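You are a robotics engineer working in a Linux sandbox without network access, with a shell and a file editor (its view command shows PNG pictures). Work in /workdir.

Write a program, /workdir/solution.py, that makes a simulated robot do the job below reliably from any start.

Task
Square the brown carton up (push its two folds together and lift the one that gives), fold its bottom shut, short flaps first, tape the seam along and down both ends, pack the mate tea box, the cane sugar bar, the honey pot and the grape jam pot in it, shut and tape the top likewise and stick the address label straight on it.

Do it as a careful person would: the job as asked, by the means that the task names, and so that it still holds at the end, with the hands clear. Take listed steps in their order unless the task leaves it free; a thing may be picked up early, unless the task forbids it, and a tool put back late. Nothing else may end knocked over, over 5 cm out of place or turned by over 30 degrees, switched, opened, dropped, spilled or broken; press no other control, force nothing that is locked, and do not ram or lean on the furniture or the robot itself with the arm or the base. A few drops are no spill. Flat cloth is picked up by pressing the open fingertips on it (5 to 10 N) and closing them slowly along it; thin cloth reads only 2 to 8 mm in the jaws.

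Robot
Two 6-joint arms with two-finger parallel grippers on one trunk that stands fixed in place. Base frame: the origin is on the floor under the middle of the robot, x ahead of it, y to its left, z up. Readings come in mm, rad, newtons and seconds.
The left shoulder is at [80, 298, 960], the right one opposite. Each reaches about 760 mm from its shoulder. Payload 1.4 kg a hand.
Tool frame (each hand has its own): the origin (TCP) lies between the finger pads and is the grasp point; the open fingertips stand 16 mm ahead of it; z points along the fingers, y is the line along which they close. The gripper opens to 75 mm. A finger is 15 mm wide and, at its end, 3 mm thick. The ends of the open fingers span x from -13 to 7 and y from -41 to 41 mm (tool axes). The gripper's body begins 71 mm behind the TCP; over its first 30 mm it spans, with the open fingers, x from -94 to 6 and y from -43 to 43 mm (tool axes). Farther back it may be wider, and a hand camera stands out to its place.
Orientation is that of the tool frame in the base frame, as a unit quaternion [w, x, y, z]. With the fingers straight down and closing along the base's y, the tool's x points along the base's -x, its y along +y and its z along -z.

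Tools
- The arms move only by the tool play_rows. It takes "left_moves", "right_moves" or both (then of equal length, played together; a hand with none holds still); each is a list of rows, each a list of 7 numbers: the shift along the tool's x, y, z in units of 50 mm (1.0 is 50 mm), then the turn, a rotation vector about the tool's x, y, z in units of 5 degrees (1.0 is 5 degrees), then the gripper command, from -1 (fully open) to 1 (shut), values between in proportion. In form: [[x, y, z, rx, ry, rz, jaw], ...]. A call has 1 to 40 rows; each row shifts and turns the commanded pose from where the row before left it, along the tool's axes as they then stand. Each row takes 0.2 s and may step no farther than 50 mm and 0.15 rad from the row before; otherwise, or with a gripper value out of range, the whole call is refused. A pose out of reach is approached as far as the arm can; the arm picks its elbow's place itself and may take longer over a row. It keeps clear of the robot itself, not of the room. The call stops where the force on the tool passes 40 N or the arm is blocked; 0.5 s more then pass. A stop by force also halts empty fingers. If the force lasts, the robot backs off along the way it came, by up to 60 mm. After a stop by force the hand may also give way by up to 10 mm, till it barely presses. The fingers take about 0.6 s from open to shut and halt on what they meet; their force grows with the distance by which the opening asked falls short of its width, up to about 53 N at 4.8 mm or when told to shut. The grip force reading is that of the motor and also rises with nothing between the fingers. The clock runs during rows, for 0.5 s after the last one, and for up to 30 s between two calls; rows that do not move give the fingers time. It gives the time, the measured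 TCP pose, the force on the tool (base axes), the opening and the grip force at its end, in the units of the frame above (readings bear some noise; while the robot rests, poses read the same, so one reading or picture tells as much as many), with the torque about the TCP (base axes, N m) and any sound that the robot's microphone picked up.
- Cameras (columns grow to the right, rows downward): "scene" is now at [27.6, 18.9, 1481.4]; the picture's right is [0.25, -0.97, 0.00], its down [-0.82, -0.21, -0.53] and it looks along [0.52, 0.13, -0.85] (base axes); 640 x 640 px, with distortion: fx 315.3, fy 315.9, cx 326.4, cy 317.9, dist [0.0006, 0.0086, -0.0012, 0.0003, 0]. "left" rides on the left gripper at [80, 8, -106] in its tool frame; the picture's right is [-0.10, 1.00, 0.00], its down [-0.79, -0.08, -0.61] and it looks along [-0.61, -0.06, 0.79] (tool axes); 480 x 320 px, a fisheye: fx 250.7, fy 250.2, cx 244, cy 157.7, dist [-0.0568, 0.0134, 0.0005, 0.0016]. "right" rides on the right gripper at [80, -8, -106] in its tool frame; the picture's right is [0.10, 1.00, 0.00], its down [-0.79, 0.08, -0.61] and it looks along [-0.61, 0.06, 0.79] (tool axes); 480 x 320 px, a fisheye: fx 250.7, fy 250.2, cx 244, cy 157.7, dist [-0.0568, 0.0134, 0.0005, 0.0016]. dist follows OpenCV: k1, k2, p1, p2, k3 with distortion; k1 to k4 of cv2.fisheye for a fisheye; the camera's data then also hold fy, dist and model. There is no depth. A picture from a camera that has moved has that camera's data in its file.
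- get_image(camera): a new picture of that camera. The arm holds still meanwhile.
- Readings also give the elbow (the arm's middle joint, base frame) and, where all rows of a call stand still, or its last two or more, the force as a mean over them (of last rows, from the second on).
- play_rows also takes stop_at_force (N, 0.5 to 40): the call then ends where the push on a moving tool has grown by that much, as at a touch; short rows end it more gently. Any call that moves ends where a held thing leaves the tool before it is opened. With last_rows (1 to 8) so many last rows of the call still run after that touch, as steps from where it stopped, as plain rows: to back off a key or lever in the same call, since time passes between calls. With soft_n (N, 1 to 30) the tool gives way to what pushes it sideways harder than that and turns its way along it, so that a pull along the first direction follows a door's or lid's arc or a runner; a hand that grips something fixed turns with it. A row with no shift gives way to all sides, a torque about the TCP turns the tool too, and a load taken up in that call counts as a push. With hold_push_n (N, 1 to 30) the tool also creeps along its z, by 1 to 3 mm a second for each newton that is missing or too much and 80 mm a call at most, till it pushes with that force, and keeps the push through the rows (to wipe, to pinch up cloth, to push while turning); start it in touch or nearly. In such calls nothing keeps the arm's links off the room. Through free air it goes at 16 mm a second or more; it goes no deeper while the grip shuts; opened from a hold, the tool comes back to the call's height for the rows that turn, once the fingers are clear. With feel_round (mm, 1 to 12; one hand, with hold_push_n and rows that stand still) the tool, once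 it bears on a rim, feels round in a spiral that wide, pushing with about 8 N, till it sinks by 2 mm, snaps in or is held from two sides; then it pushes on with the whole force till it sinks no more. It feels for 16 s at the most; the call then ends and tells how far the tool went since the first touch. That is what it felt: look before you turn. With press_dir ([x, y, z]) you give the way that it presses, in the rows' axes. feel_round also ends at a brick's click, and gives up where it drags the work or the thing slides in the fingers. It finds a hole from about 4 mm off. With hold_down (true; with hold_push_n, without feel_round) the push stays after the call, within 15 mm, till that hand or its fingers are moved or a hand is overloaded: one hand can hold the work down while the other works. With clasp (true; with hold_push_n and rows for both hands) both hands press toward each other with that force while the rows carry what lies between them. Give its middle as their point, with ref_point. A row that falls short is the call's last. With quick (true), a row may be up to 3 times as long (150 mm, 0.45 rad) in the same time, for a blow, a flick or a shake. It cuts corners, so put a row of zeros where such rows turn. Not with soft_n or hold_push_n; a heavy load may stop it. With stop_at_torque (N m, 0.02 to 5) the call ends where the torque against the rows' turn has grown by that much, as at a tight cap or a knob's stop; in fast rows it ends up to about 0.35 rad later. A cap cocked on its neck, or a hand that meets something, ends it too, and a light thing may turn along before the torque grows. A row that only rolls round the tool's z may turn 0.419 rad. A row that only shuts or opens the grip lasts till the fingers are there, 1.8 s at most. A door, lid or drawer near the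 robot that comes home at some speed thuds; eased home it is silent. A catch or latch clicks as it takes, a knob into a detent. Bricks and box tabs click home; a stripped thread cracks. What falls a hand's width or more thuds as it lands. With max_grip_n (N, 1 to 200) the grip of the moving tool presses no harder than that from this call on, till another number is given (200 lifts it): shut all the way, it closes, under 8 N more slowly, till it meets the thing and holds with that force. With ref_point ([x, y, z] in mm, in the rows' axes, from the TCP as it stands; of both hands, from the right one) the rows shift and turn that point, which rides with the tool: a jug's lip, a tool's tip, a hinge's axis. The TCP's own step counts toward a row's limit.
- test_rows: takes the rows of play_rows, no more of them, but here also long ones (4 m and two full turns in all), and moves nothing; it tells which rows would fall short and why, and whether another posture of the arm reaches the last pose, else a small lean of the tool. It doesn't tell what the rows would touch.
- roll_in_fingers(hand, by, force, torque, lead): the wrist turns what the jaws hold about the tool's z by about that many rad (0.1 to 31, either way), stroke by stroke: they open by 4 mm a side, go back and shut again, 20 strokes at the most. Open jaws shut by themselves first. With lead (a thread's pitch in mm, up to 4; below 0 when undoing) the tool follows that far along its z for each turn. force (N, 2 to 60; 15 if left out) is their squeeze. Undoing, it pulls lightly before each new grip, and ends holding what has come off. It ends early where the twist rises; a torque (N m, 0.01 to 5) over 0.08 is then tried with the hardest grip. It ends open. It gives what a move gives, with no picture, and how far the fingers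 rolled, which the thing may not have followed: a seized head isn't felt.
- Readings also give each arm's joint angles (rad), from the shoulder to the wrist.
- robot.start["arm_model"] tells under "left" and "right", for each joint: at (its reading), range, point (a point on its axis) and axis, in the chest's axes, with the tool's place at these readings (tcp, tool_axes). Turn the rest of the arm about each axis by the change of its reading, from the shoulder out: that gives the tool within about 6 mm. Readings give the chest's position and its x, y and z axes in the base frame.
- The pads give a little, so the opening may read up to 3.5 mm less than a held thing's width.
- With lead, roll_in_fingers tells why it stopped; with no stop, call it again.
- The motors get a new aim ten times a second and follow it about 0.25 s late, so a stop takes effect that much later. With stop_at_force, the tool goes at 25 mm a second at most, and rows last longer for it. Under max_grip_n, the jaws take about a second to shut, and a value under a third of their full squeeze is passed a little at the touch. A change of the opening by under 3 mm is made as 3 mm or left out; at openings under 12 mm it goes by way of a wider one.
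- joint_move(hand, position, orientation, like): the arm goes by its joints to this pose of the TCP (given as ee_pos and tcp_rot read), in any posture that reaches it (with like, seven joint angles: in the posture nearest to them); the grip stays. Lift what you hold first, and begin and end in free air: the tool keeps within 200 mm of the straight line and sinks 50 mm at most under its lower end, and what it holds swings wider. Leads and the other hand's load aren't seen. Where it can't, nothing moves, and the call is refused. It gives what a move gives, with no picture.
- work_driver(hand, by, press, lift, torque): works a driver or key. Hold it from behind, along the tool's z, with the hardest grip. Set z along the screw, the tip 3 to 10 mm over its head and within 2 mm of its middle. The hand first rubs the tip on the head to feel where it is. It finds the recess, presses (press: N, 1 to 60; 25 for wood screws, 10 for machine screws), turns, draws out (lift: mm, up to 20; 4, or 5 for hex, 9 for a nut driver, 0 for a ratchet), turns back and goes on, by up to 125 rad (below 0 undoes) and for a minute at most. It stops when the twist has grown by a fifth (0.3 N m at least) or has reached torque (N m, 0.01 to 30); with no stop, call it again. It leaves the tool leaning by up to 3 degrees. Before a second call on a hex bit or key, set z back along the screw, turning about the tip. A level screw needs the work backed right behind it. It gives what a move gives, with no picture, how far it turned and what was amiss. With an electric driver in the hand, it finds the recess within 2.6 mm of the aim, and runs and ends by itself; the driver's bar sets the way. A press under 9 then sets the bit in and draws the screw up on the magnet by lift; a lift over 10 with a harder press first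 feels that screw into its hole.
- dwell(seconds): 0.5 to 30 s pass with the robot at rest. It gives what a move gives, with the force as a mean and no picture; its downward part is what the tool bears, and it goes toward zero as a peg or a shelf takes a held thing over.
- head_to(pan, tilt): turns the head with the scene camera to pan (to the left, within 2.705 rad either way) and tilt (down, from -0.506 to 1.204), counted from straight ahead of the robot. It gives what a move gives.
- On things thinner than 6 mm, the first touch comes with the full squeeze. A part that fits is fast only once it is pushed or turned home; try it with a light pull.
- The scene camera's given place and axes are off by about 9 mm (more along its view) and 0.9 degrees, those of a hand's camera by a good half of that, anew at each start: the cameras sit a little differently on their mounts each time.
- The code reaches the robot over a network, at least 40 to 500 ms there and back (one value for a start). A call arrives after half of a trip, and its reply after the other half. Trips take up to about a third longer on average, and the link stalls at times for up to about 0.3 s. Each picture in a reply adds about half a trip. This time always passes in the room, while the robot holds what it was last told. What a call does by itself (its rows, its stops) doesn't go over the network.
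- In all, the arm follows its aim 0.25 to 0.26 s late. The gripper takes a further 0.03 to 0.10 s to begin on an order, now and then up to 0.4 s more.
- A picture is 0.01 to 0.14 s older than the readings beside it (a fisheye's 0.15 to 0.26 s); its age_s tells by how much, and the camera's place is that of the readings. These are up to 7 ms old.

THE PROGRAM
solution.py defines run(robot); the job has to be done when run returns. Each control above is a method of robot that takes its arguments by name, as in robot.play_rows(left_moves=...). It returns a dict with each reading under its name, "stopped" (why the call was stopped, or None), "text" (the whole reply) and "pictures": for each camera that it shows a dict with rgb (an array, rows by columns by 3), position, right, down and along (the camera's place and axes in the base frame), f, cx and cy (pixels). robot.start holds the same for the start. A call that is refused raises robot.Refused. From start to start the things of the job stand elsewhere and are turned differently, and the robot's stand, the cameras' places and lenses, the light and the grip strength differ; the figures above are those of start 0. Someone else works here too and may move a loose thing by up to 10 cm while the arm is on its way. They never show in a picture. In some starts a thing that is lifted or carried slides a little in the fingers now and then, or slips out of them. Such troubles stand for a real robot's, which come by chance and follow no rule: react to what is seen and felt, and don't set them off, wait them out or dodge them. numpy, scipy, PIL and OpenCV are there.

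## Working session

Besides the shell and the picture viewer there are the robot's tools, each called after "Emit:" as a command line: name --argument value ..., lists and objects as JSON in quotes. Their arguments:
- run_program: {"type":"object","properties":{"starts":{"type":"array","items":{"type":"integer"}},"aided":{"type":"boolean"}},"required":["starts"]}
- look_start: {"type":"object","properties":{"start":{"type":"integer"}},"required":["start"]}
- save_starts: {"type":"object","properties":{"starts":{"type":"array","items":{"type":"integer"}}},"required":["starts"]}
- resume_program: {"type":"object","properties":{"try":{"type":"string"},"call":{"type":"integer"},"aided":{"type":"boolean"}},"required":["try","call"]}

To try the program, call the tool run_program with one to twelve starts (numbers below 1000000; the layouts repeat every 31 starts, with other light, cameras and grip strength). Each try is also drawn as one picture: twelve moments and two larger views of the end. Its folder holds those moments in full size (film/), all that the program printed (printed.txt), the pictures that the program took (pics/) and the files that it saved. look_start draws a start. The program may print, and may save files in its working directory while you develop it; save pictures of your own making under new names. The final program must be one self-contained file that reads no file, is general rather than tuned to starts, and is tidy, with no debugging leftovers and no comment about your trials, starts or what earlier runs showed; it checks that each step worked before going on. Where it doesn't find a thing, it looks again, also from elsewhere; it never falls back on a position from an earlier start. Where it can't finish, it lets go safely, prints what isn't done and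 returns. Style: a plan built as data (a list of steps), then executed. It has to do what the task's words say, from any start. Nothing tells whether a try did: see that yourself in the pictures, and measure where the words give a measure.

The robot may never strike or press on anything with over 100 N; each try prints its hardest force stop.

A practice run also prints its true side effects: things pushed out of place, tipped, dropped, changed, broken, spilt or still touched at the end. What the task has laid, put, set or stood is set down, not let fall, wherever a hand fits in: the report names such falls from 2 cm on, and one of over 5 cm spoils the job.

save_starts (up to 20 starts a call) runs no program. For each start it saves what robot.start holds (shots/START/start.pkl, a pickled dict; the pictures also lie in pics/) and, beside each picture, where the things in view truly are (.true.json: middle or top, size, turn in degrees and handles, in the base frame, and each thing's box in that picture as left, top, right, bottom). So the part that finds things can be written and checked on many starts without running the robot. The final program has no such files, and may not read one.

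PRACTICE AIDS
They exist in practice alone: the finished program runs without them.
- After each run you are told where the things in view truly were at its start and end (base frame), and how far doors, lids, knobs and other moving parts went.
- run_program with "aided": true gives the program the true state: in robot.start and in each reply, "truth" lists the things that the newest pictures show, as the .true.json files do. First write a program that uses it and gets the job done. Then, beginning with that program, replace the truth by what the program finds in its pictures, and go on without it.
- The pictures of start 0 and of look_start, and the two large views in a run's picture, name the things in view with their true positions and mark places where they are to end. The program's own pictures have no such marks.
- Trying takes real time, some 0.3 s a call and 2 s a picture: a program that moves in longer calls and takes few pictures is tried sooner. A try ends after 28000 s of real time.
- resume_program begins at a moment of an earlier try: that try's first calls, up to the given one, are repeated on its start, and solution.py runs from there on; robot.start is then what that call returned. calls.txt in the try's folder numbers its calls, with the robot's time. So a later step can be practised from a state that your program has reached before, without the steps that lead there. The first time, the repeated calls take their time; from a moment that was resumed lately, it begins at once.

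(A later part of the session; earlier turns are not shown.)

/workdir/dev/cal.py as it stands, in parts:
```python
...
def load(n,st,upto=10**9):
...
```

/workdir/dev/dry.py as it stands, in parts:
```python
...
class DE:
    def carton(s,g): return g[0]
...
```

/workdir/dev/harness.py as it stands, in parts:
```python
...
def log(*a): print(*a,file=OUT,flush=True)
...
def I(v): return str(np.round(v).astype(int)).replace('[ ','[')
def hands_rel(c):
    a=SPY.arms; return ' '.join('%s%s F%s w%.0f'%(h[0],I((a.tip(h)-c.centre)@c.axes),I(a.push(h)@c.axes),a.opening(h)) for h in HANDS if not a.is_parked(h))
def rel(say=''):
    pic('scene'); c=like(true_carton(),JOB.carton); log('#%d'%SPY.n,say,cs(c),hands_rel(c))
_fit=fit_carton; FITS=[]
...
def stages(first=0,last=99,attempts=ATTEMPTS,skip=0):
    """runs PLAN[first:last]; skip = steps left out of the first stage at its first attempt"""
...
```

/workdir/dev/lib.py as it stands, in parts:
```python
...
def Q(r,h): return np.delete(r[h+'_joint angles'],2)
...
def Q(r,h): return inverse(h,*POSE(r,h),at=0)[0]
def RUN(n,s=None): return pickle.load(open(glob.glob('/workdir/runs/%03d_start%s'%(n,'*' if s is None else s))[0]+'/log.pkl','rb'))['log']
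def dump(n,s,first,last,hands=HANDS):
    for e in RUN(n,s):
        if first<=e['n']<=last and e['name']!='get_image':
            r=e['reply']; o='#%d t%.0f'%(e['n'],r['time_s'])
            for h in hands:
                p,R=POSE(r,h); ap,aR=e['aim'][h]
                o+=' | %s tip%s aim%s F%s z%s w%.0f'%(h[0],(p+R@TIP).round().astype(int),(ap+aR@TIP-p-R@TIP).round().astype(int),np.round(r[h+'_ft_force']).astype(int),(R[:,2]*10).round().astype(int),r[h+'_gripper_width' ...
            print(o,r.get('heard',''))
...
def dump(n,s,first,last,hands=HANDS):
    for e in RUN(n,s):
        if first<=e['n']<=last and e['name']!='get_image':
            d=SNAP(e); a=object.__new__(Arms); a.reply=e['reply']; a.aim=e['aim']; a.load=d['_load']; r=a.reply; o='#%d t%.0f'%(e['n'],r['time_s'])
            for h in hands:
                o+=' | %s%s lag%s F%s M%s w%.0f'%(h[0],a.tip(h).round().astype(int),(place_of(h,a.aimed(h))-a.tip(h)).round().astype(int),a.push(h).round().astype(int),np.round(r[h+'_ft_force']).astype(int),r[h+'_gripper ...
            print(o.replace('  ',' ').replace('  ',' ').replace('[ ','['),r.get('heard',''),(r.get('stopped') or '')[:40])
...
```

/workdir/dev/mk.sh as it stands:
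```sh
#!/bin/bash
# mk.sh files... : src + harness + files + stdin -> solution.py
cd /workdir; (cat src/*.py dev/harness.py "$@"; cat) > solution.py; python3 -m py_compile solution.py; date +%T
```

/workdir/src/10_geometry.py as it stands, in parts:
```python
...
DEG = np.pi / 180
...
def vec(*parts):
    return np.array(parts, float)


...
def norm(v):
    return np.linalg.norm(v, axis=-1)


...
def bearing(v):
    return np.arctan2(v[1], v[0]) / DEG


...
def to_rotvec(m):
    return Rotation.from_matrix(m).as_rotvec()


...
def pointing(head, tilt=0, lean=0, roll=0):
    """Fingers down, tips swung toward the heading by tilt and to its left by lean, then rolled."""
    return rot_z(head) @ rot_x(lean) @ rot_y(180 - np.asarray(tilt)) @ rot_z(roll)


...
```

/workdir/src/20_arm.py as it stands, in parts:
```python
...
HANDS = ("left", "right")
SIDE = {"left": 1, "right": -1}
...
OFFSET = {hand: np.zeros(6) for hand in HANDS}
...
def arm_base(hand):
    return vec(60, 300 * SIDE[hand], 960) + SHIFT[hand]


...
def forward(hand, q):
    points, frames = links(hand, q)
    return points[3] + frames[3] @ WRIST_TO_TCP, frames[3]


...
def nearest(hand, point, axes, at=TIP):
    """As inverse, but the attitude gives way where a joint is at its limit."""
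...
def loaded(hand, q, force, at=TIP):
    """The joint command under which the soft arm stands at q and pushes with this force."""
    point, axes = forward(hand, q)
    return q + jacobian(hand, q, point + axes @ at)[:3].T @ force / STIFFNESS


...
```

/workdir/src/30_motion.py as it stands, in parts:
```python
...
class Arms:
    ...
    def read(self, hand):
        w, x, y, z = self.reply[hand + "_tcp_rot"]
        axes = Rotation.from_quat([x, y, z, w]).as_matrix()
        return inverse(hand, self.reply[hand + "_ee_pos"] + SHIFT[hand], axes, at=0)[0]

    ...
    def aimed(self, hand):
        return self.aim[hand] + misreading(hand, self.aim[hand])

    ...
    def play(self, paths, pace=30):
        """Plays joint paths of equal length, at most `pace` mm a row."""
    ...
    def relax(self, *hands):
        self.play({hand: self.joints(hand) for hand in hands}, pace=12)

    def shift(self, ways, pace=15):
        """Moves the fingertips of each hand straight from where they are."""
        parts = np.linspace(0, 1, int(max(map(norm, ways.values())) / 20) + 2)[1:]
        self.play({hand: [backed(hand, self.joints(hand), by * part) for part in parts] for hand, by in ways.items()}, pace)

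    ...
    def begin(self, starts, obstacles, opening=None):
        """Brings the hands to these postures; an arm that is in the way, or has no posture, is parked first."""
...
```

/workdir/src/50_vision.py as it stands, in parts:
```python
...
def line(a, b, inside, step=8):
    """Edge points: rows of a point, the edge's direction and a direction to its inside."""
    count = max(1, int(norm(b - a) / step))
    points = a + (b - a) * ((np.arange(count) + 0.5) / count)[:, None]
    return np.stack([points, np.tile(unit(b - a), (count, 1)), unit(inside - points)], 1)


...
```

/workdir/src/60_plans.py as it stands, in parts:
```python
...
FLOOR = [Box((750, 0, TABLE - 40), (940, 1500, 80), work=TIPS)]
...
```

Emit:
run_program --starts '[29]' --aided false

```text
start 29: the program ran to its end; ended at 190 s after 91 calls; force stops 0; side effects: none; picture: runs/114_start29/film.png
truly, at the start (base frame, mm): brown carton middle [440.0, -39.0, 742.0], turned -89.0 degrees; mate tea box middle [546.0, 287.0, 761.0], turned 21.0 degrees; brown carton inside top [396.0, -40.0, 818.0], turned -89.0 degrees; cane sugar bar middle [392.0, 185.0, 758.0], turned -96.0 degrees; honey pot middle [363.0, -362.0, 763.0], turned -162.0 degrees; grape jam pot middle [503.0, -375.0, 763.0], turned 156.0 degrees; address label middle [582.0, 163.0, 815.0], turned -114.0 degrees; red tape gun middle [503.0, -516.0, 769.0], turned 2.0 degrees; brown carton right bottom flap middle [359.0, -226.0, 744.0], turned to -0.0 degrees (shut 90.0, open 0.0); brown carton back bottom flap middle [354.0, -191.0, 751.0], turned to 0.0 degrees (shut 90.0, open 0.0); brown carton back wall middle [443.0, -189.0, 751.0], turned to 178.0 degrees (shut 90.0, open 0.0)
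truly, at the end (base frame, mm): brown carton middle [440.0, -39.0, 742.0], turned -89.0 degrees; mate tea box middle [546.0, 287.0, 761.0], turned 21.0 degrees; brown carton inside top [395.0, -40.0, 818.0], turned -89.0 degrees; cane sugar bar middle [392.0, 185.0, 758.0], turned -96.0 degrees; honey pot middle [363.0, -362.0, 763.0], turned -162.0 degrees; grape jam pot middle [503.0, -375.0, 763.0], turned 156.0 degrees; address label middle [582.0, 163.0, 815.0], turned -114.0 degrees; brown carton left wall middle [439.0, -4.0, 748.0], turned to 2.0 degrees (shut 90.0, open 0.0); brown carton back wall middle [443.0, -189.0, 751.0], turned to 178.0 degrees (shut 90.0, open 0.0); brown carton front bottom flap middle [351.0, -40.0, 742.0], turned to 0.0 degrees (shut 90.0, open 0.0); brown carton back bottom flap middle [354.0, -190.0, 751.0], turned to 0.0 degrees (shut 90.0, open 0.0); brown carton left bottom flap middle [354.0, -5.0, 748.0], turned to 0.0 degrees (shut 90.0, open 0.0); brown carton front top flap middle [529.0, -37.0, 742.0], turned to 0.0 degrees (shut 90.0, open 0.0); brown carton left top flap middle [524.0, -2.0, 748.0], turned to 0.0 degrees (shut 90.0, open 0.0); brown carton back top flap middle [532.0, -187.0, 751.0], turned to 0.0 degrees (shut 90.0, open 0.0); label feeder middle [606.0, 152.0, 777.0], turned -114.0 degrees
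truly, parts that move: brown carton right bottom flap turns from 90 (shut) to 0 (open) degrees: -0 at the start, -0 to -0 on the way, -0 at the end; brown carton back bottom flap turns from 90 (shut) to 0 (open) degrees: 0 at the start, 0 to 0 on the way, 0 at the end; brown carton back wall turns from 90 (shut) to 0 (open) degrees: 178 at the start, 178 to 178 on the way, 178 at the end; brown carton left wall turns from 90 (shut) to 0 (open) degrees: 2 at the start, 2 to 2 on the way, 2 at the end; brown carton left top flap turns from 90 (shut) to 0 (open) degrees: 0 at the start, 0 to 0 on the way, 0 at the end; brown carton left bottom flap turns from 90 (shut) to 0 (open) degrees: 0 at the start, 0 to 0 on the way, 0 at the end; brown carton front top flap turns from 90 (shut) to 0 (open) degrees: 0 at the start, 0 to 0 on the way, 0 at the end; brown carton front bottom flap turns from 90 (shut) to 0 (open) degrees: 0 at the start, 0 to 0 on the way, 0 at the end
```

```bash
cd /workdir; sed -n '/ free left/,$p' runs/114_start29/out.txt | grep -v "STOP" | cut -c1-135
```

```text
#33 free left [ 0.1  0.6  0.  -0.5  0.1  0.2] lag 4 rot 0.3 [-0.4, 0.4, -0.3] tip [442 -71 800]
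#33 free right [ 0.2  0.2  0.4 -0.9 -0.4  0. ] lag 1 rot 0.4 [-0.1, -0.4, 1.2] tip [443 -240  797]
#35 r5 right [0.1 2.  1.1 5.4 0.1 0.1] lag 45 rot 8.5 [-0.8, -0.9, 6.9] tip [446 -240  751]
#36 f6 left [ 0.1  2.7  0.8  7.6 -1.1 -1.1] lag 63 rot 11.1 [0.9, -0.8, 6.4] tip [441 -71 749]
#37  still left [ 0.1  2.6  0.8  7.6 -1.  -1.2] lag 63 rot 11.1 [-1.2, 1.6, 8.9] tip [441 -71 749]
#38 f8 left [ 0.1  3.2  1.3  9.8 -1.3 -1.7] lag 81 rot 14.4 [0.5, -0.8, 7.7] tip [441 -71 747]
#39  still left [ 0.1  3.2  1.3  9.8 -1.3 -1.7] lag 81 rot 14.4 [0.3, 0.0, 7.7] tip [441 -71 747]
#40 f9 BLOCKED left [ 0.2  3.6  1.6 13.9 -1.9 -2.1] lag 104 rot 19.2 [-0.1, 0.6, 0.7] tip [446 -76 759]
#40 other right [ 0.   1.8  1.4  8.5  0.2 -0.1] lag 60 rot 11.7 [-0.2, -0.4, -0.9] tip [457 -239  761]
#41 free left [-0.  -0.9  0.7 -2.9  0.4 -0.1] lag 15 rot 3.2 [0.9, -1.2, -0.8] tip [438 -66 781]
#41 free right [ 0.1  1.9 -0.3  8.1  0.1  0. ] lag 45 rot 9.8 [0.9, -0.4, -1.1] tip [468 -237  836]
#43 anchored left [ 0.1 -0.4 -0.1  0.1  0.1 -0. ] lag 4 rot 0.5 [0.3, -0.3, 0.4] tip [440 -70 792]
#45 anchored right [-0.1  0.5 -0.2  0.1  0.4 -0.2] lag 3 rot 0.5 [-0.5, -0.1, 1.0] tip [443 -240  799]
#47 jump f5 left [ 0.1  2.   0.9  6.2 -0.7 -1.1] lag 51 rot 9.0 [-2.7, 1.6, 8.4] tip [441 -71 747]
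#50 jump f6 left [-0.1  2.3  1.   7.5 -0.8 -1.2] lag 60 rot 10.8 [-0.6, 0.3, 7.5] tip [441 -70 746]
#53 jump f7 left [ 0.1  2.8  1.   8.4 -1.1 -1.4] lag 69 rot 12.3 [-0.8, 0.7, 8.4] tip [440 -70 746]
#56 jump f8 left [-0.   3.1  1.4  9.5 -1.3 -1.4] lag 80 rot 14.1 [-0.7, -0.7, 7.0] tip [441 -70 746]
#59 jump f9 left [ 0.1  3.3  1.5 10.8 -1.7 -1.5] lag 88 rot 15.8 [-2.2, -0.4, 11.0] tip [440 -69 744]
#62 jump f10 BLOCKED left [ 0.1  4.   1.8 14.6 -2.7 -2.4] lag 112 rot 20.6 [0.7, 0.1, 0.8] tip [447 -73 757]
#66 jump f11 BLOCKED left [ 0.1  4.4  2.2 15.3 -2.4 -2.6] lag 122 rot 22.1 [0.1, 0.9, -0.3] tip [446 -75 757]
#71 jump f5 right [ 0.   2.   0.9  5.5  0.5 -0.1] lag 45 rot 8.5 [-0.5, 0.0, 3.6] tip [446 -241  751]
#74 jump f6 right [-0.   2.4  1.   6.5  0.4 -0.2] lag 53 rot 9.9 [0.1, -0.1, 5.5] tip [445 -241  751]
#77 jump f7 right [-0.   2.5  1.   7.9  0.7 -0. ] lag 60 rot 11.5 [-0.2, -1.0, 4.9] tip [445 -242  751]
#80 jump f8 right [0.1 2.9 1.3 8.7 0.5 0.1] lag 68 rot 12.9 [-0.4, 0.1, 9.9] tip [445 -242  751]
#83 jump f9 right [ 0.2  3.   1.5 10.1  0.3  0. ] lag 75 rot 14.5 [-1.0, -0.3, 8.7] tip [445 -242  750]
#86 jump f10 right [ 0.4  3.2  1.5 11.3  0.2  0.3] lag 82 rot 16.0 [0.9, 0.2, 9.8] tip [445 -244  750]
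#89 jump f11 right [ 0.2  3.5  1.8 12.1  0.3  0.3] lag 90 rot 17.4 [-0.2, -0.8, 12.3] tip [445 -242  749]
```

```bash
cd /workdir; dev/mk.sh <<'EOF'
def main(a):
    stages(0,1)
    log('OFF',{h:(OFFSET[h]/DEG).round(1) for h in HANDS})
    c=JOB.carton.centre*vec(1,1,0)+Z*746
    for hand in HANDS:
      for tilt in (55,35):
        P=lambda p:nearest(hand,p,pointing(bearing(c-arm_base(hand)),tilt,0,90*SIDE[hand]))
        a.begin({hand:P(c+Z*60)},FLOOR,0); a.play({hand:P(c)},10); last=''
        try:
            for f in np.arange(4,22,1):
                w='step'; a.play({hand:loaded(hand,P(c),-Z*f)},7)
                r=a.read(hand); g=a.aim[hand]; (p,A),(pa,Aa)=forward(hand,r),forward(hand,g)
                last='f%d %s lag %.0f rot %.1f %s'%(f,((g-r)/DEG).round(1),norm(pa-p),norm(to_rotvec(A.T@Aa))/DEG,I(pa-p))
                w='still'; a.play({hand:[a.aimed(hand)]*6},7)
            log('R',hand,tilt,'never',last)
        except Trouble as e: log('R',hand,tilt,w,last,str(e)[:18])
        a.relax(hand); a.shift({hand:Z*60})
EOF
```

```text
21:57:16
```

Emit:
run_program --starts '[29,12]' --aided true

```text
start 29: the program ran to its end; ended at 225 s after 133 calls; force stops 0; side effects: none; picture: runs/115_start29/film.png
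truly, at the start (base frame, mm): brown carton middle [440.0, -39.0, 742.0], turned -89.0 degrees; mate tea box middle [546.0, 287.0, 761.0], turned 21.0 degrees; brown carton inside top [396.0, -40.0, 818.0], turned -89.0 degrees; cane sugar bar middle [392.0, 185.0, 758.0], turned -96.0 degrees; honey pot middle [363.0, -362.0, 763.0], turned -162.0 degrees; grape jam pot middle [503.0, -375.0, 763.0], turned 156.0 degrees; address label middle [582.0, 163.0, 815.0], turned -114.0 degrees; red tape gun middle [503.0, -516.0, 769.0], turned 2.0 degrees; brown carton right bottom flap middle [359.0, -226.0, 744.0], turned to -0.0 degrees (shut 90.0, open 0.0); brown carton back bottom flap middle [354.0, -191.0, 751.0], turned to 0.0 degrees (shut 90.0, open 0.0); brown carton back wall middle [443.0, -189.0, 751.0], turned to 178.0 degrees (shut 90.0, open 0.0)
truly, at the end (base frame, mm): brown carton middle [443.0, -39.0, 742.0], turned -89.0 degrees; mate tea box middle [546.0, 287.0, 761.0], turned 21.0 degrees; brown carton inside top [398.0, -40.0, 818.0], turned -89.0 degrees; cane sugar bar middle [392.0, 185.0, 758.0], turned -96.0 degrees; honey pot middle [363.0, -362.0, 763.0], turned -162.0 degrees; address label middle [582.0, 163.0, 815.0], turned -114.0 degrees; brown carton back wall middle [446.0, -188.0, 751.0], turned to 178.0 degrees (shut 90.0, open 0.0); brown carton back bottom flap middle [358.0, -191.0, 751.0], turned to 0.0 degrees (shut 90.0, open 0.0); brown carton back top flap middle [535.0, -186.0, 751.0], turned to 0.0 degrees (shut 90.0, open 0.0); brown carton left wall middle [442.0, -4.0, 748.0], turned to 2.0 degrees (shut 90.0, open 0.0); brown carton front bottom flap middle [354.0, -41.0, 742.0], turned to 0.1 degrees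 (shut 90.0, open 0.0); brown carton front top flap middle [532.0, -37.0, 742.0], turned to 0.1 degrees (shut 90.0, open 0.0); brown carton left bottom flap middle [357.0, -6.0, 748.0], turned to 0.0 degrees (shut 90.0, open 0.0); brown carton left top flap middle [527.0, -1.0, 748.0], turned to 0.0 degrees (shut 90.0, open 0.0); label feeder middle [606.0, 152.0, 777.0], turned -114.0 degrees; leaflet middle [804.0, -242.0, 873.0], turned -86.0 degrees
truly, parts that move: brown carton right bottom flap turns from 90 (shut) to 0 (open) degrees: -0 at the start, -0 to -0 on the way, -0 at the end; brown carton back bottom flap turns from 90 (shut) to 0 (open) degrees: 0 at the start, 0 to 0 on the way, 0 at the end; brown carton back wall turns from 90 (shut) to 0 (open) degrees: 178 at the start, 178 to 178 on the way, 178 at the end; brown carton left wall turns from 90 (shut) to 0 (open) degrees: 2 at the start, 2 to 2 on the way, 2 at the end; brown carton left top flap turns from 90 (shut) to 0 (open) degrees: 0 at the start, 0 to 0 on the way, 0 at the end; brown carton left bottom flap turns from 90 (shut) to 0 (open) degrees: 0 at the start, 0 to 0 on the way, 0 at the end; brown carton front top flap turns from 90 (shut) to 0 (open) degrees: 0 at the start, 0 to 0.1 on the way, 0.1 at the end; brown carton front bottom flap turns from 90 (shut) to 0 (open) degrees: 0 at the start, 0 to 0.1 on the way, 0.1 at the end

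start 12: the program ran to its end; ended at 226 s after 115 calls; force stops 0; side effects: none; picture: runs/115_start12/film.png
truly, at the start (base frame, mm): brown carton middle [478.0, 43.0, 742.0], turned -70.0 degrees; mate tea box middle [402.0, 288.0, 761.0], turned 171.0 degrees; brown carton inside top [436.0, 28.0, 818.0], turned -70.0 degrees; cane sugar bar middle [479.0, 526.0, 758.0], turned 66.0 degrees; honey pot middle [354.0, -210.0, 763.0], turned 169.0 degrees; grape jam pot middle [556.0, -245.0, 763.0], turned -135.0 degrees; address label middle [597.0, 337.0, 815.0], turned -115.0 degrees; brown carton front bottom flap middle [395.0, 12.0, 742.0], turned to 0.0 degrees (shut 90.0, open 0.0); brown carton left bottom flap middle [386.0, 47.0, 748.0], turned to 0.0 degrees (shut 90.0, open 0.0); brown carton back bottom flap middle [447.0, -128.0, 751.0], turned to 0.0 degrees (shut 90.0, open 0.0); brown carton left wall middle [466.0, 76.0, 748.0], turned to 2.0 degrees (shut 90.0, open 0.0); brown carton back wall middle [530.0, -97.0, 751.0], turned to 178.0 degrees (shut 90.0, open 0.0); brown carton left top flap middle [545.0, 106.0, 748.0], turned to 0.0 degrees (shut 90.0, open 0.0); label feeder middle [621.0, 326.0, 777.0], turned -115.0 degrees; brown carton front top flap middle [561.0, 74.0, 742.0], turned to 0.0 degrees (shut 90.0, open 0.0); brown carton back top flap middle [613.0, -66.0, 751.0], turned to 0.0 degrees (shut 90.0, open 0.0)
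truly, at the end (base frame, mm): brown carton middle [479.0, 43.0, 742.0], turned -69.0 degrees; mate tea box middle [402.0, 288.0, 761.0], turned 171.0 degrees; brown carton inside top [438.0, 27.0, 818.0], turned -69.0 degrees; cane sugar bar middle [479.0, 526.0, 758.0], turned 66.0 degrees; honey pot middle [354.0, -210.0, 763.0], turned 169.0 degrees; grape jam pot middle [556.0, -245.0, 763.0], turned -135.0 degrees; address label middle [597.0, 337.0, 815.0], turned -115.0 degrees; brown carton back wall middle [532.0, -97.0, 751.0], turned to 178.0 degrees (shut 90.0, open 0.0); brown carton back bottom flap middle [449.0, -128.0, 751.0], turned to 0.0 degrees (shut 90.0, open 0.0); brown carton front bottom flap middle [396.0, 12.0, 742.0], turned to 0.0 degrees (shut 90.0, open 0.0); brown carton left wall middle [467.0, 76.0, 748.0], turned to 2.0 degrees (shut 90.0, open 0.0); brown carton back top flap middle [615.0, -66.0, 751.0], turned to 0.0 degrees (shut 90.0, open 0.0); brown carton left bottom flap middle [387.0, 46.0, 748.0], turned to 0.0 degrees (shut 90.0, open 0.0); brown carton front top flap middle [562.0, 74.0, 742.0], turned to 0.0 degrees (shut 90.0, open 0.0); brown carton left top flap middle [547.0, 106.0, 748.0], turned to 0.0 degrees (shut 90.0, open 0.0); red tape gun middle [503.0, -366.0, 769.0], turned 2.0 degrees
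truly, parts that move: brown carton front bottom flap turns from 90 (shut) to 0 (open) degrees: 0 at the start, 0 to 0 on the way, 0 at the end; brown carton left bottom flap turns from 90 (shut) to 0 (open) degrees: 0 at the start, 0 to 0 on the way, 0 at the end; brown carton back bottom flap turns from 90 (shut) to 0 (open) degrees: 0 at the start, 0 to 0 on the way, 0 at the end; brown carton left wall turns from 90 (shut) to 0 (open) degrees: 2 at the start, 2 to 2 on the way, 2 at the end; brown carton back wall turns from 90 (shut) to 0 (open) degrees: 178 at the start, 178 to 178 on the way, 178 at the end; brown carton left top flap turns from 90 (shut) to 0 (open) degrees: 0 at the start, 0 to 0 on the way, 0 at the end; brown carton front top flap turns from 90 (shut) to 0 (open) degrees: 0 at the start, 0 to 0 on the way, 0 at the end; brown carton back top flap turns from 90 (shut) to 0 (open) degrees: 0 at the start, 0 to 0 on the way, 0 at the end
```

```bash
cd /workdir; grep -h "^R \|^OFF\|CRASH" runs/115_*/out.txt | cut -c1-170
```

```text
OFF {'left': array([-0.8, -0.1, -0.5, -6. ,  1.8, -0.1]), 'right': array([-0.3, -0.2,  0. ,  3.7, -0.2, -2.7])}
R left 55 still f7 [ 0.   3.1  1.2  8.7 -1.5 -1.6] lag 77 rot 13.1 [-40  28 -59] stopped in row 6 (
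R left 35 still f12 [ 0.2  5.3  2.8  9.2 -3.4 -1.7] lag 108 rot 17.7 [-67  44 -73] stopped in row 6 (
R right 55 step f10 [ 0.2  2.7  2.  12.3  1.7  2.4] lag 92 rot 17.1 [-49 -31 -71] stopped in row 2 (
R right 35 step f14 [-0.1  4.9  2.7 11.1  2.8  1.7] lag 110 rot 19.0 [-68 -44 -74] stopped in row 2 (
OFF {'left': array([-0. , -0.1,  0. ,  0.3,  1.7,  2.1]), 'right': array([-0.2, -0.3, -0.4, -4.9, -0. ,  0.4])}
R left 55 step f8 [ 0.1  3.3  1.4  9.7 -1.1 -1.6] lag 84 rot 14.4 [-32  38 -67] stopped in row 2 (
R left 35 step f11 [ 0.2  4.4  2.5  8.7 -2.5 -1.3] lag 97 rot 15.9 [-46  50 -69] stopped in row 2 (
R right 55 still f12 [ 0.8  3.1  1.7 14.9  2.5  3.4] lag 99 rot 19.8 [-69 -28 -66] stopped in row 6 (
R right 35 never f21 [-0.   6.3  3.7 16.   6.6  3.1] lag 142 rot 26.9 [-115  -48  -68]
```

```bash
cd /workdir/dev; cat > /tmp/lag3.py <<'E'
exec(open('/workdir/dev/lib.py').read())
R=[]
for d in sorted(glob.glob('/workdir/runs/11[2-5]_*')):
    n=int(d.split('/')[-1][:3]); s=int(d.split('start')[1]); L=RUN(n,s)
    for i,e in enumerate(L):
        if e['name']!='play_rows' or e['reply'].get('stopped'): continue
        for h in HANDS:
            if h+'_moves' in e['kw']:
                q=Q(e['reply'],h); (p,A),(pa,Aa)=forward(h,q),forward(h,e['aim'][h])
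                if norm(pa-p)>25:
                    nxt=L[i+1]['reply'].get('stopped') if i+1<len(L) else None
                    w=[x for x in e['where'] if x not in('_p','play','send','call','f','_t','succeeds','stages')]
                    R.append((n,s,e['n'],h,w[-1],norm(pa-p),norm(to_rotvec(A.T@Aa))/DEG,norm(np.array(e['reply'][h+'_ft_force'])),norm(np.array(e['reply'][h+'_torque'])),bool(nxt)))
pickle.dump(R,open('/tmp/lag3.pkl','wb'))
E
python3 /tmp/lag3.py; python3 - <<'E'
import pickle,numpy as np,cv2
R=pickle.load(open('/tmp/lag3.pkl','rb'))
im=np.full((620,1400,3),255,np.uint8)
col={}
P=[(0,0,255),(0,150,0),(255,0,0),(0,160,255),(160,0,160),(160,160,0),(90,90,90),(0,0,0),(200,120,200),(120,200,120)]
for k,(j,sc) in enumerate(((5,3.5),(6,20))):
    for F in range(0,33,4): cv2.line(im,(40+k*700+F*20,0),(40+k*700+F*20,600),(225,)*3); cv2.putText(im,str(F),(35+k*700+F*20,615),0,.4,(0,0,0))
    for v in (range(0,170,20) if j==5 else range(0,30,4)): cv2.line(im,(40+k*700,int(600-v*sc)),(690+k*700,int(600-v*sc)),(225,)*3); cv2.putText(im,str(v),(5+k*700,int(600-v*sc)),0,.4,(0,0,0))
    for r in R:
        key=(r[3][0],r[4]) if r[4] in('to','main','<lambda>','fold_long_flaps') else ('x','other'); key=key if key[1] not in('main','<lambda>') else ('x','exp'); c=col.setdefault(key,P[len(col)%10])
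        cv2.circle(im,(int(40+k*700+r[7]*20),int(600-r[j]*sc)),6 if r[9] else 2,c,1 if r[9] else -1)
for i,(k,c) in enumerate(col.items()): cv2.putText(im,str(k),(480,450+18*i),0,.45,c)
cv2.imwrite('/workdir/v/a.png',im)
E
```

```text
(no output)
```

View /workdir/v/a.png

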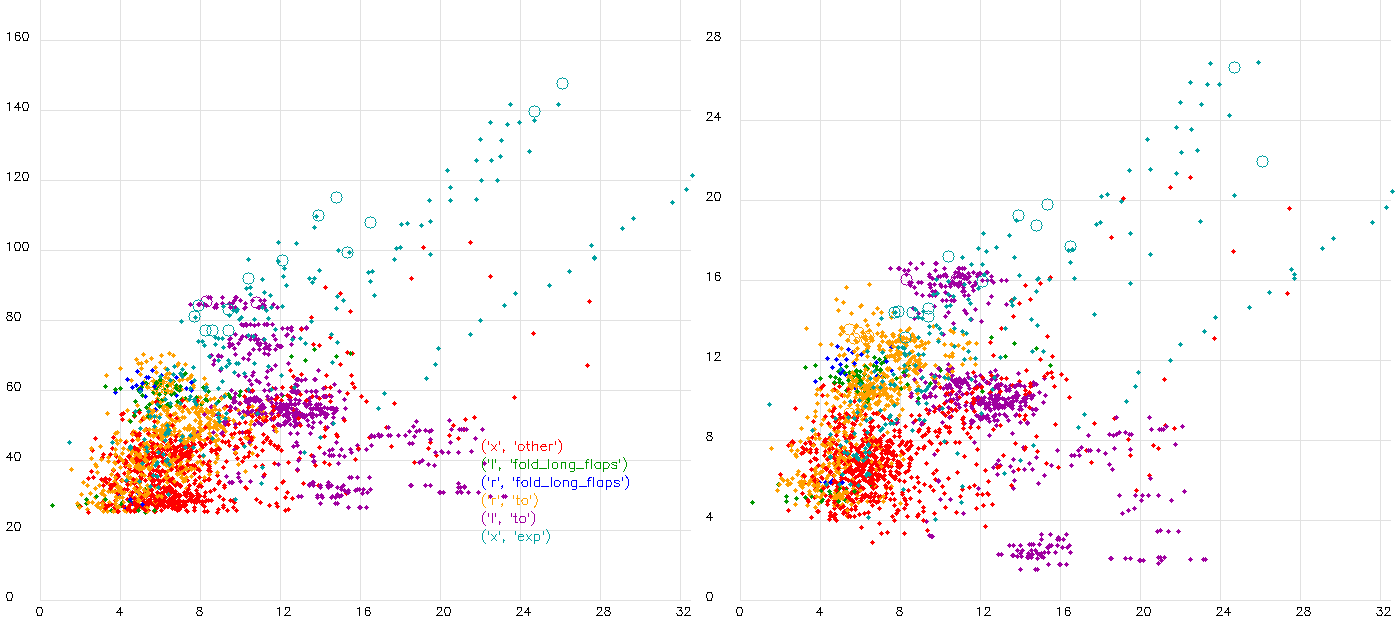

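```bash
cd /workdir; python3 - <<'E'
import pickle,collections
R=pickle.load(open('/tmp/lag3.pkl','rb'))
C=collections.defaultdict(list)
for r in R:
    if r[0]==112: C[r[3],r[4]].append(min(50+4.2*r[7]-r[5],(11.5+.6*r[7]-r[6])*5.5))
for k,v in sorted(C.items(),key=lambda kv:min(kv[1])): v=sorted(v); print(k,len(v),[round(x) for x in v[:6]],sum(x<10 for x in v))
E
cat src/72_carton_steps.py; cat src/80_plan.py
```

```text
('right', 'to') 641 [-5, -3, -2, -2, 0, 0] 29
('left', 'to') 550 [-3, -2, -2, -1, -1, 0] 50
('left', 'fold_long_flaps') 88 [3, 6, 6, 10, 11, 11] 4
('right', 'fold_long_flaps') 30 [5, 5, 7, 8, 9, 9] 9
('right', 'shift') 25 [14, 14, 16, 17, 18, 26] 0
('right', 'travel') 83 [15, 19, 22, 22, 22, 23] 0
('right', 'relax') 25 [16, 18, 20, 20, 21, 22] 0
('right', 'squeeze') 67 [16, 21, 25, 26, 28, 28] 0
('left', 'smooth_label') 80 [18, 18, 23, 23, 25, 25] 0
('left', 'tape_seam') 19 [21, 23, 26, 31, 32, 33] 0
('left', 'squeeze') 55 [21, 26, 39, 40, 40, 41] 0
('right', 'clasp') 60 [23, 26, 26, 28, 28, 28] 0
('right', 'tape_seam') 27 [24, 25, 26, 28, 29, 29] 0
('left', 'fold_short_flaps') 12 [32, 35, 37, 38, 38, 41] 0
('left', 'hold_shut') 101 [34, 34, 34, 35, 37, 39] 0
('right', 'settle') 14 [34, 35, 39, 44, 44, 45] 0
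('right', 'smooth_label') 10 [35, 44, 49, 49, 52, 53] 0
('right', 'stick_label') 10 [35, 37, 38, 39, 40, 41] 0
('right', 'lay_gun') 1 [37] 0
('right', 'take_gun') 41 [38, 39, 40, 41, 41, 41] 0
('left', 'clasp') 96 [39, 40, 41, 41, 41, 41] 0
('left', 'shift_flat') 6 [41, 53, 56, 57, 62, 68] 0
('left', 'settle') 1 [50] 0
# ---------------------------------------------------------------- steps with the carton
# Every step looks at how things stand, does what is missing and checks it, so that it can be tried again.

FOLD_HEIGHTS, FINGER_END = (7, 8, 6.2, 7.5, 6.6), 3
CLASP_FORCE = 6.5


def pinch(arms, *hands):
    arms.grip(0, *hands)
    if min(map(arms.opening, hands)) < 1:
        raise Trouble("the fingers missed the flap")


def touch_table(arms, goals):
    """Brings the fingertips down to postures at the table's top, slowly at the end."""
    above, below = ({hand: backed(hand, q, Z * (TABLE + high - place_of(hand, q)[2])) for hand, q in goals.items()}
                    for high in (18, -1))
    arms.play(above, 12)
    arms.settle(above, 2.5)
    arms.play({hand: loaded(hand, q, -Z * 2) for hand, q in below.items()}, 4)


def shift_flat(job):
    """Pushes the flat carton about until there is room to open it and stand it up."""
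    arms = job.arms
    for _ in range(6):
        if job.carton.corner > 35 or lies_well(job.carton, job.around()):
            return
        path, states = sound(nudging_plan(job.carton, job.around()), "shift the flat carton")
        hand = path.hand
        arms.begin({hand: path.q[0]}, job.everything(), 0)
        job.expect(states[-1])
        touch_table(arms, {hand: path.q[1]})
        arms.play({hand: [loaded(hand, backed(hand, q, -Z * 5), -Z * 2) for q in path.q[2:-1]]}, 10)
        arms.play({hand: path.q[-1]}, 12)
        job.look_at_carton()


def square_up(job):
    """One hand stops the first fold; the other lifts the second and pushes harder and harder, till the carton opens.

    That fold gives only to a push on its crease. So the lifting hand sets one finger on the table, and is opened
    just so far that the other one stands at that height."""
    arms, flat = job.arms, job.carton
    if flat.corner > 35:
        return
    paths, states = sound(squaring_paths(flat, job.around()), "square the carton up")
    stopper, lifter = "left", "right"
    lean, slope, _ = np.abs(forward(lifter, paths[lifter].q[2])[1][2])
    opening = (FOLD_HEIGHTS[job.attempt % len(FOLD_HEIGHTS)] - 4 * lean) / slope - 2 * FINGER_END

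    def squeeze(step, force, pace=7):
        carton, q = states[step], paths[lifter].q[step]
        diagonal = unit(carton.axes @ (X * LENGTH + heading(carton.corner) * WIDTH))
        if step < 3:
            q = loaded(lifter, backed(lifter, q, Z * (level - place_of(lifter, q)[2])), -Z * 1.5)
        arms.play({stopper: loaded(stopper, paths[stopper].q[step], diagonal * vec(force, force, 0) - Z * (4 + force / 4)),
                   lifter: loaded(lifter, q, -diagonal * force)}, pace)
        return norm(arms.tip(stopper) - arms.tip(lifter)) - opening / 2

    def gives(first):
        span = first
        for force in range(9, 24, 2):
            before, span = span, squeeze(3, force, 10)
            if before - span > 3.5 or first - span > 18:
                return True
        return False

    arms.begin({hand: path.q[0] for hand, path in paths.items()}, job.everything(), 0)
    arms.grip(opening, lifter)
    job.expect(states[-1])
    touch_table(arms, {hand: path.q[1] for hand, path in paths.items()})
    level = arms.tip(lifter)[2]
    squeeze(2, 3)
    if squeeze(2, 7) < LENGTH + WIDTH * np.cos(flat.corner * DEG) - 16:
        raise Trouble("a finger missed its fold")
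    span = squeeze(3, 7)
    opened = flat.corner > 8 or gives(span)
    for step, force in enumerate((6, 5, 4, 4, 4, 1, 0, 0), 4) if opened else ((3, 3), (2, 0), (1, 0)):
        squeeze(step, force, 9)
    along = flat.axes[:, 0]
    arms.shift({stopper: Z * 70 - along * 20, lifter: Z * 70 + along * 15})
    if job.look_at_carton().corner <= 35:
        raise Trouble("the carton stayed flat")


def carry(job, path, states):
    """Follows a path that ends with one posture for each state of the carton and one for leaving it."""
    arms, hand = job.arms, path.hand
    arms.begin({hand: path.q[0]}, job.everything(), max(48, path.opening))
    job.expect(states[-1])
    arms.play({hand: path.q[1:-len(states)]}, 10)
    pinch(arms, hand)
    arms.play({hand: [loaded(hand, q, Z * 1.3) for q in path.q[-len(states):-2]]}, 12)
    arms.play({hand: loaded(hand, path.q[-2], -Z)}, 6)
    arms.relax(hand)
    arms.grip(40, hand)
    arms.play({hand: path.q[-1]}, 12)
    carton = job.look_at_carton()
    if carton.axes[:, 2] @ states[-1].axes[:, 2] < 0.9:
        raise Trouble("the carton did not come along")


def stand_bottom_up(job):
    if job.carton.axes[2, 2] < 0.7:
        carry(job, *sound(standing_plan(job.carton, job.around()), "stand the carton up"))


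def true_up(job):
    """Card springs back, so the corners are bent well past square before the carton is left square."""
    arms, tube, things = job.arms, job.carton, job.around()
    if abs(tube.corner - 90) < (10 if job.attempt else 5):
        return

    def through(place, swing):
        bent = place.but(corner=152, axes=rot_z(swing) @ goal.axes)
        return shaping_paths([tube] + slid(tube, bent) + slid(bent, goal.but(corner=86)), things)

    goal, = sound(closing_place(job), "fold the flaps")
    plans = (through(place, swing) for place in (goal, tube) for swing in (-40, -55, -25))
    paths, states = sound(cheapest(plans, 4), "true the carton up")
    arms.begin({hand: paths[hand].q[0] for hand in HANDS}, job.everything(), 44)
    job.expect(states[-1])
    arms.play({hand: paths[hand].q[1] for hand in HANDS}, 12)
    pinch(arms, *HANDS)
    for step in range(2, len(states) + 1):
        arms.play({hand: paths[hand].q[step] for hand in HANDS}, 12)
    arms.relax(*HANDS)
    arms.grip(40, *HANDS)
    arms.play({hand: paths[hand].q[-1] for hand in HANDS}, 12)
    if abs(job.look_at_carton().corner - 90) >= 10:
        raise Trouble("the carton is not square")


def awkwardness(job, place, slack=0):
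    """How hard it is to fold the flaps and to pack the goods that are still to go in, here or `slack` farther from the arm."""
    def packing(name, hand):
        farther = place.but(centre=place.centre + heading(bearing(place.centre - arm_base(hand))) * slack)
        return packing_path(name, vec(480, 380 * SIDE[hand], 0), farther, [])[0]

    things = job.around()
    efforts = [packing(name, HANDS[name in POTS]) for name in GOODS if name not in job.packed and place.is_taped()]
    return max([long_flap_paths(place, FLOOR + things)[0], *efforts]) + things.crowding(place, 25, 55)


def closing_place(job):
    places = closing_places(job.around(), 90 * job.carton.is_taped())
    return cheapest(((awkwardness(job, place) + awkwardness(job, place, 14) / 10, place) for place in places), 4.5, 14)


def slide_to(job, goal):
    carry(job, *sound(carrying_path(job.carton, goal, job.around(), [2, 3], 0), "slide the carton"))


def bring_within_reach(job):
    """Slides the open carton to where it can be packed and shut."""
    job.carton = job.carton.facing()
    here = awkwardness(job, job.carton) if job.carton.seam_gap() > 64 else 0
    if here > 4.5:
        there, place = closing_place(job)
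        if there < here - 2:
            slide_to(job, place)


def fold_short_flaps(job):
    arms, carton = job.arms, job.carton
    if min(carton.upper[:2]) > 60 or max(carton.upper[2:]) > 25:
        return
    paths, = sound(short_flap_paths(carton, FLOOR + job.around()), "fold the short flaps")
    arms.begin({hand: paths[hand].q[0] for hand in HANDS}, job.everything(), 44)
    job.expect(carton.folded({0: 78, 1: 78}))
    arms.play({hand: paths[hand].pushing[1:-3] for hand in HANDS}, 10)
    arms.play({hand: paths[hand].q[-3:] for hand in HANDS}, 12)
    if min(job.look_at_carton().upper[:2]) <= 60:
        raise Trouble("a short flap stands open")


def fold_long_flaps(job):
    """Folds both long flaps in so far that they spring back no wider than a hand can span."""
    arms, carton = job.arms, job.carton
    if carton.seam_gap() <= 64:
        return
    bridge, turn, push = sound(long_flap_paths(carton, FLOOR + job.around()), "fold the long flaps")
    away, bridged = carton.wall(3)[1], max(carton.upper[2:]) < 25

    def turning(step, force=vec(0, 0, -6)):
        return loaded("left", turn.q[step + 1], force)

    arms.begin({"left": turn.q[0]}, job.everything(), 44)
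    job.expect(carton.folded({0: 87, 1: 87, 2: 40, 3: 48}))
    arms.play({"left": turn.q[1]}, 12)
    pinch(arms, "left")
    if bridged:
        arms.travel("right", bridge.q[0], job.everything(), 10)
        arms.play({"right": [bridge.q[1]] + [loaded("right", q, -Z * 4, vec(-45, 0, -30)) for q in bridge.q[2:4]]}, 10)
    arms.play({"left": [turning(step) for step in range(4)]}, 8)
    if bridged:
        arms.play({"right": bridge.q[4]}, 12)
    arms.play({"left": turning(4)}, 8)
    job.carton = carton.folded({0: 90, 1: 90, 2: 50})
    arms.travel("right", push.q[0], job.everything(), 0)
    arms.play({"right": push.q[1]}, 10)
    pushes = [loaded("right", q, -carton.flap(3, max(0, angle - 15 * (angle < 80)))[2] * force)
              for q, (angle, _, force) in zip(push.q, push.stops)]
    holds = [turning(4, away * 0.6 * force * np.cos(angle * DEG) - Z * 6) for angle, _, force in push.stops]
    arms.play({"right": pushes[2:], "left": holds[2:]}, 8)
    arms.play({"left": [turning(5, -Z * 3), turning(6, -Z * 3)]}, 8)
    arms.play({"left": turn.q[6:3:-1]}, 8)
    arms.play({"right": [push.q[7], push.q[6], backed("right", push.q[5], Z * 20), backed("right", push.q[5], Z * 70)]}, 10)
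    arms.relax("left")
    arms.grip(26, "left")
    arms.shift({"left": carton.flap(2, 42)[1] * 15 - arms.pose("left")[1][:, 2] * 40 + Z * 15})
    if job.look_at_carton().seam_gap() > 64:
        raise Trouble("a long flap stands open")


def upend(job):
    """Both hands clasp the carton that stands bottom up, and swing it on to its end."""
    arms = job.arms
    if job.carton.axes[2, 2] > -0.7:
        return
    paths, states = sound(upending_plan(job.carton, job.around()), "turn the carton over")
    walls, trim, pads = facing_flaps(states[-1], 1), dict.fromkeys(HANDS, vec(0, 0, 0)), {}
    for hand, wall in walls.items():
        pads[hand] = TIP + Y * FULL_OPENING / 2 * np.sign(forward(hand, paths[hand].q[2])[1][:, 1] @ states[0].wall(wall)[1])

    def clasp(step, force, lift):
        """Soft wrists buckle under a hard squeeze, so it is light and the hands are kept opposite each other."""
        goals = {hand: paths[hand].q[step + 2] for hand in HANDS}
        normals = {hand: states[step].wall(walls[hand])[1] for hand in HANDS}
        arms.play({hand: loaded(hand, backed(hand, q, trim[hand]), Z * lift - normals[hand] * force, pads[hand])
                   for hand, q in goals.items()}, 10)
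        for hand, q in goals.items():
            miss = place_of(hand, q) - arms.tip(hand)
            trim[hand] = trim[hand] + (miss - normals[hand] * (miss @ normals[hand])) * 0.4 * (lift > 0)
        if norm(arms.tip("left", pads["left"]) - arms.tip("right", pads["right"])) < WIDTH - 10:
            raise Trouble("the carton slipped from between the hands")

    arms.begin({hand: paths[hand].q[0] for hand in HANDS}, job.everything(), FULL_OPENING)
    job.expect(states[-1])
    arms.play({hand: paths[hand].q[1] for hand in HANDS}, 12)
    arms.settle({hand: paths[hand].q[1] for hand in HANDS}, 2.5)
    last = len(states) - 1
    lifting = [(step, CLASP_FORCE, 0.65 * (step < 7)) for step in range(1, last)]
    for stage in [(0, 1, 0), (0, CLASP_FORCE, 0), *lifting, (last, CLASP_FORCE, -1), (last, 0, 0)]:
        clasp(*stage)
    arms.play({hand: paths[hand].q[-2:] for hand in HANDS}, 12)
    if job.look_at_carton().axes[2, 2] < -0.7:
        raise Trouble("the carton fell back")


def set_on_bottom(job):
    if job.carton.axes[2, 2] < 0.7:
        carry(job, *sound(righting_plan(job.carton, job.around()), "set the carton on its bottom"))
# ---------------------------------------------------------------- the plan
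# Each stage is a list of steps. After a trouble the hands are freed, and the stage is gone through anew.

SHUTTING = [bring_within_reach, fold_short_flaps, fold_long_flaps]
TAPING = [turn_for_taping, ready_gun, tape_seam]
PLAN = [("find the things", [survey]),
        ("lay the tape gun ready", [turn_gun]),
        ("make room for the work", [clear_away]),
        ("square the carton up", [shift_flat, square_up, stand_bottom_up, true_up]),
        ("fold the bottom shut", SHUTTING),
        ("tape the bottom", TAPING + [note_bottom_taped]),
        ("turn the carton over", [put_gun_aside, upend, set_on_bottom]),
        *[("pack the " + name, [bring_within_reach, partial(pack, name=name)]) for name in GOODS],
        ("fold the top shut", SHUTTING),
        ("tape the top", TAPING),
        ("put the tape gun back", [put_gun_aside, put_gun_back]),
        ("stick the label on", [stick_label, smooth_label]),
        ("make sure that the label is straight", [check_label])]
ATTEMPTS = 5


def draw_off(job, hand):
    """Takes a hand off whatever it was at; it keeps hold of a load."""
    arms, load = job.arms, job.arms.load[hand]
    if load and not load.is_held(arms.opening(hand)):
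        job.poses[load.name], arms.load[hand] = vec(*arms.tip(hand)[:2], 0), None
    if arms.is_parked(hand):
        return
    arms.relax(hand)
    if arms.load[hand]:
        arms.shift({hand: Z * np.clip(TABLE + 300 - arms.tip(hand, load.centre)[2], 0, 200)})
    else:
        opening = arms.opening(hand)
        arms.grip(min(opening + 30 * (opening > 1), FULL_OPENING), hand, max_grip_n=200)
        arms.shift({hand: Z * 35 - arms.pose(hand)[1][:, 2] * 50})


def free_hands(job):
    """Takes the hands off their work, puts back what they hold and parks them."""
    arms = job.arms
    for hand in sorted(HANDS, key=lambda hand: not arms.load[hand]):
        draw_off(job, hand)
    for hand, load in list(arms.load.items()):
        if isinstance(load, GunGrip):
            lay_gun(job, job.gun_home if job.gun_ready is None else job.gun_ready)
        elif load:
            set_down(job, hand, load.way_back)
    job.park()


def take_stock_again(job):
    if job.carton and job.label_on is None:
        job.look_at_carton()
        job.poses |= find_things(job.eyes.look(), job.poses, job.carton, job.poses)


def succeeds(job, steps, what):
    try:
        for step in steps:
            step(job)
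    except Trouble as trouble:
        print(f"Trouble in trying to {what}: {trouble}.")
        return False
    return True


def run(robot):
    arms = Arms(robot)
    job = Job(arms, Eyes(arms))
    for number, (what, steps) in enumerate(PLAN):
        for job.attempt in range(ATTEMPTS):
            if succeeds(job, [free_hands, take_stock_again] * bool(job.attempt) + steps, what):
                break
        else:
            succeeds(job, [free_hands], "free the hands")
            print("Not done:", "; ".join(what for what, _ in PLAN[number:]) + ".")
            return
    print("The carton is packed, taped and labelled.")
```

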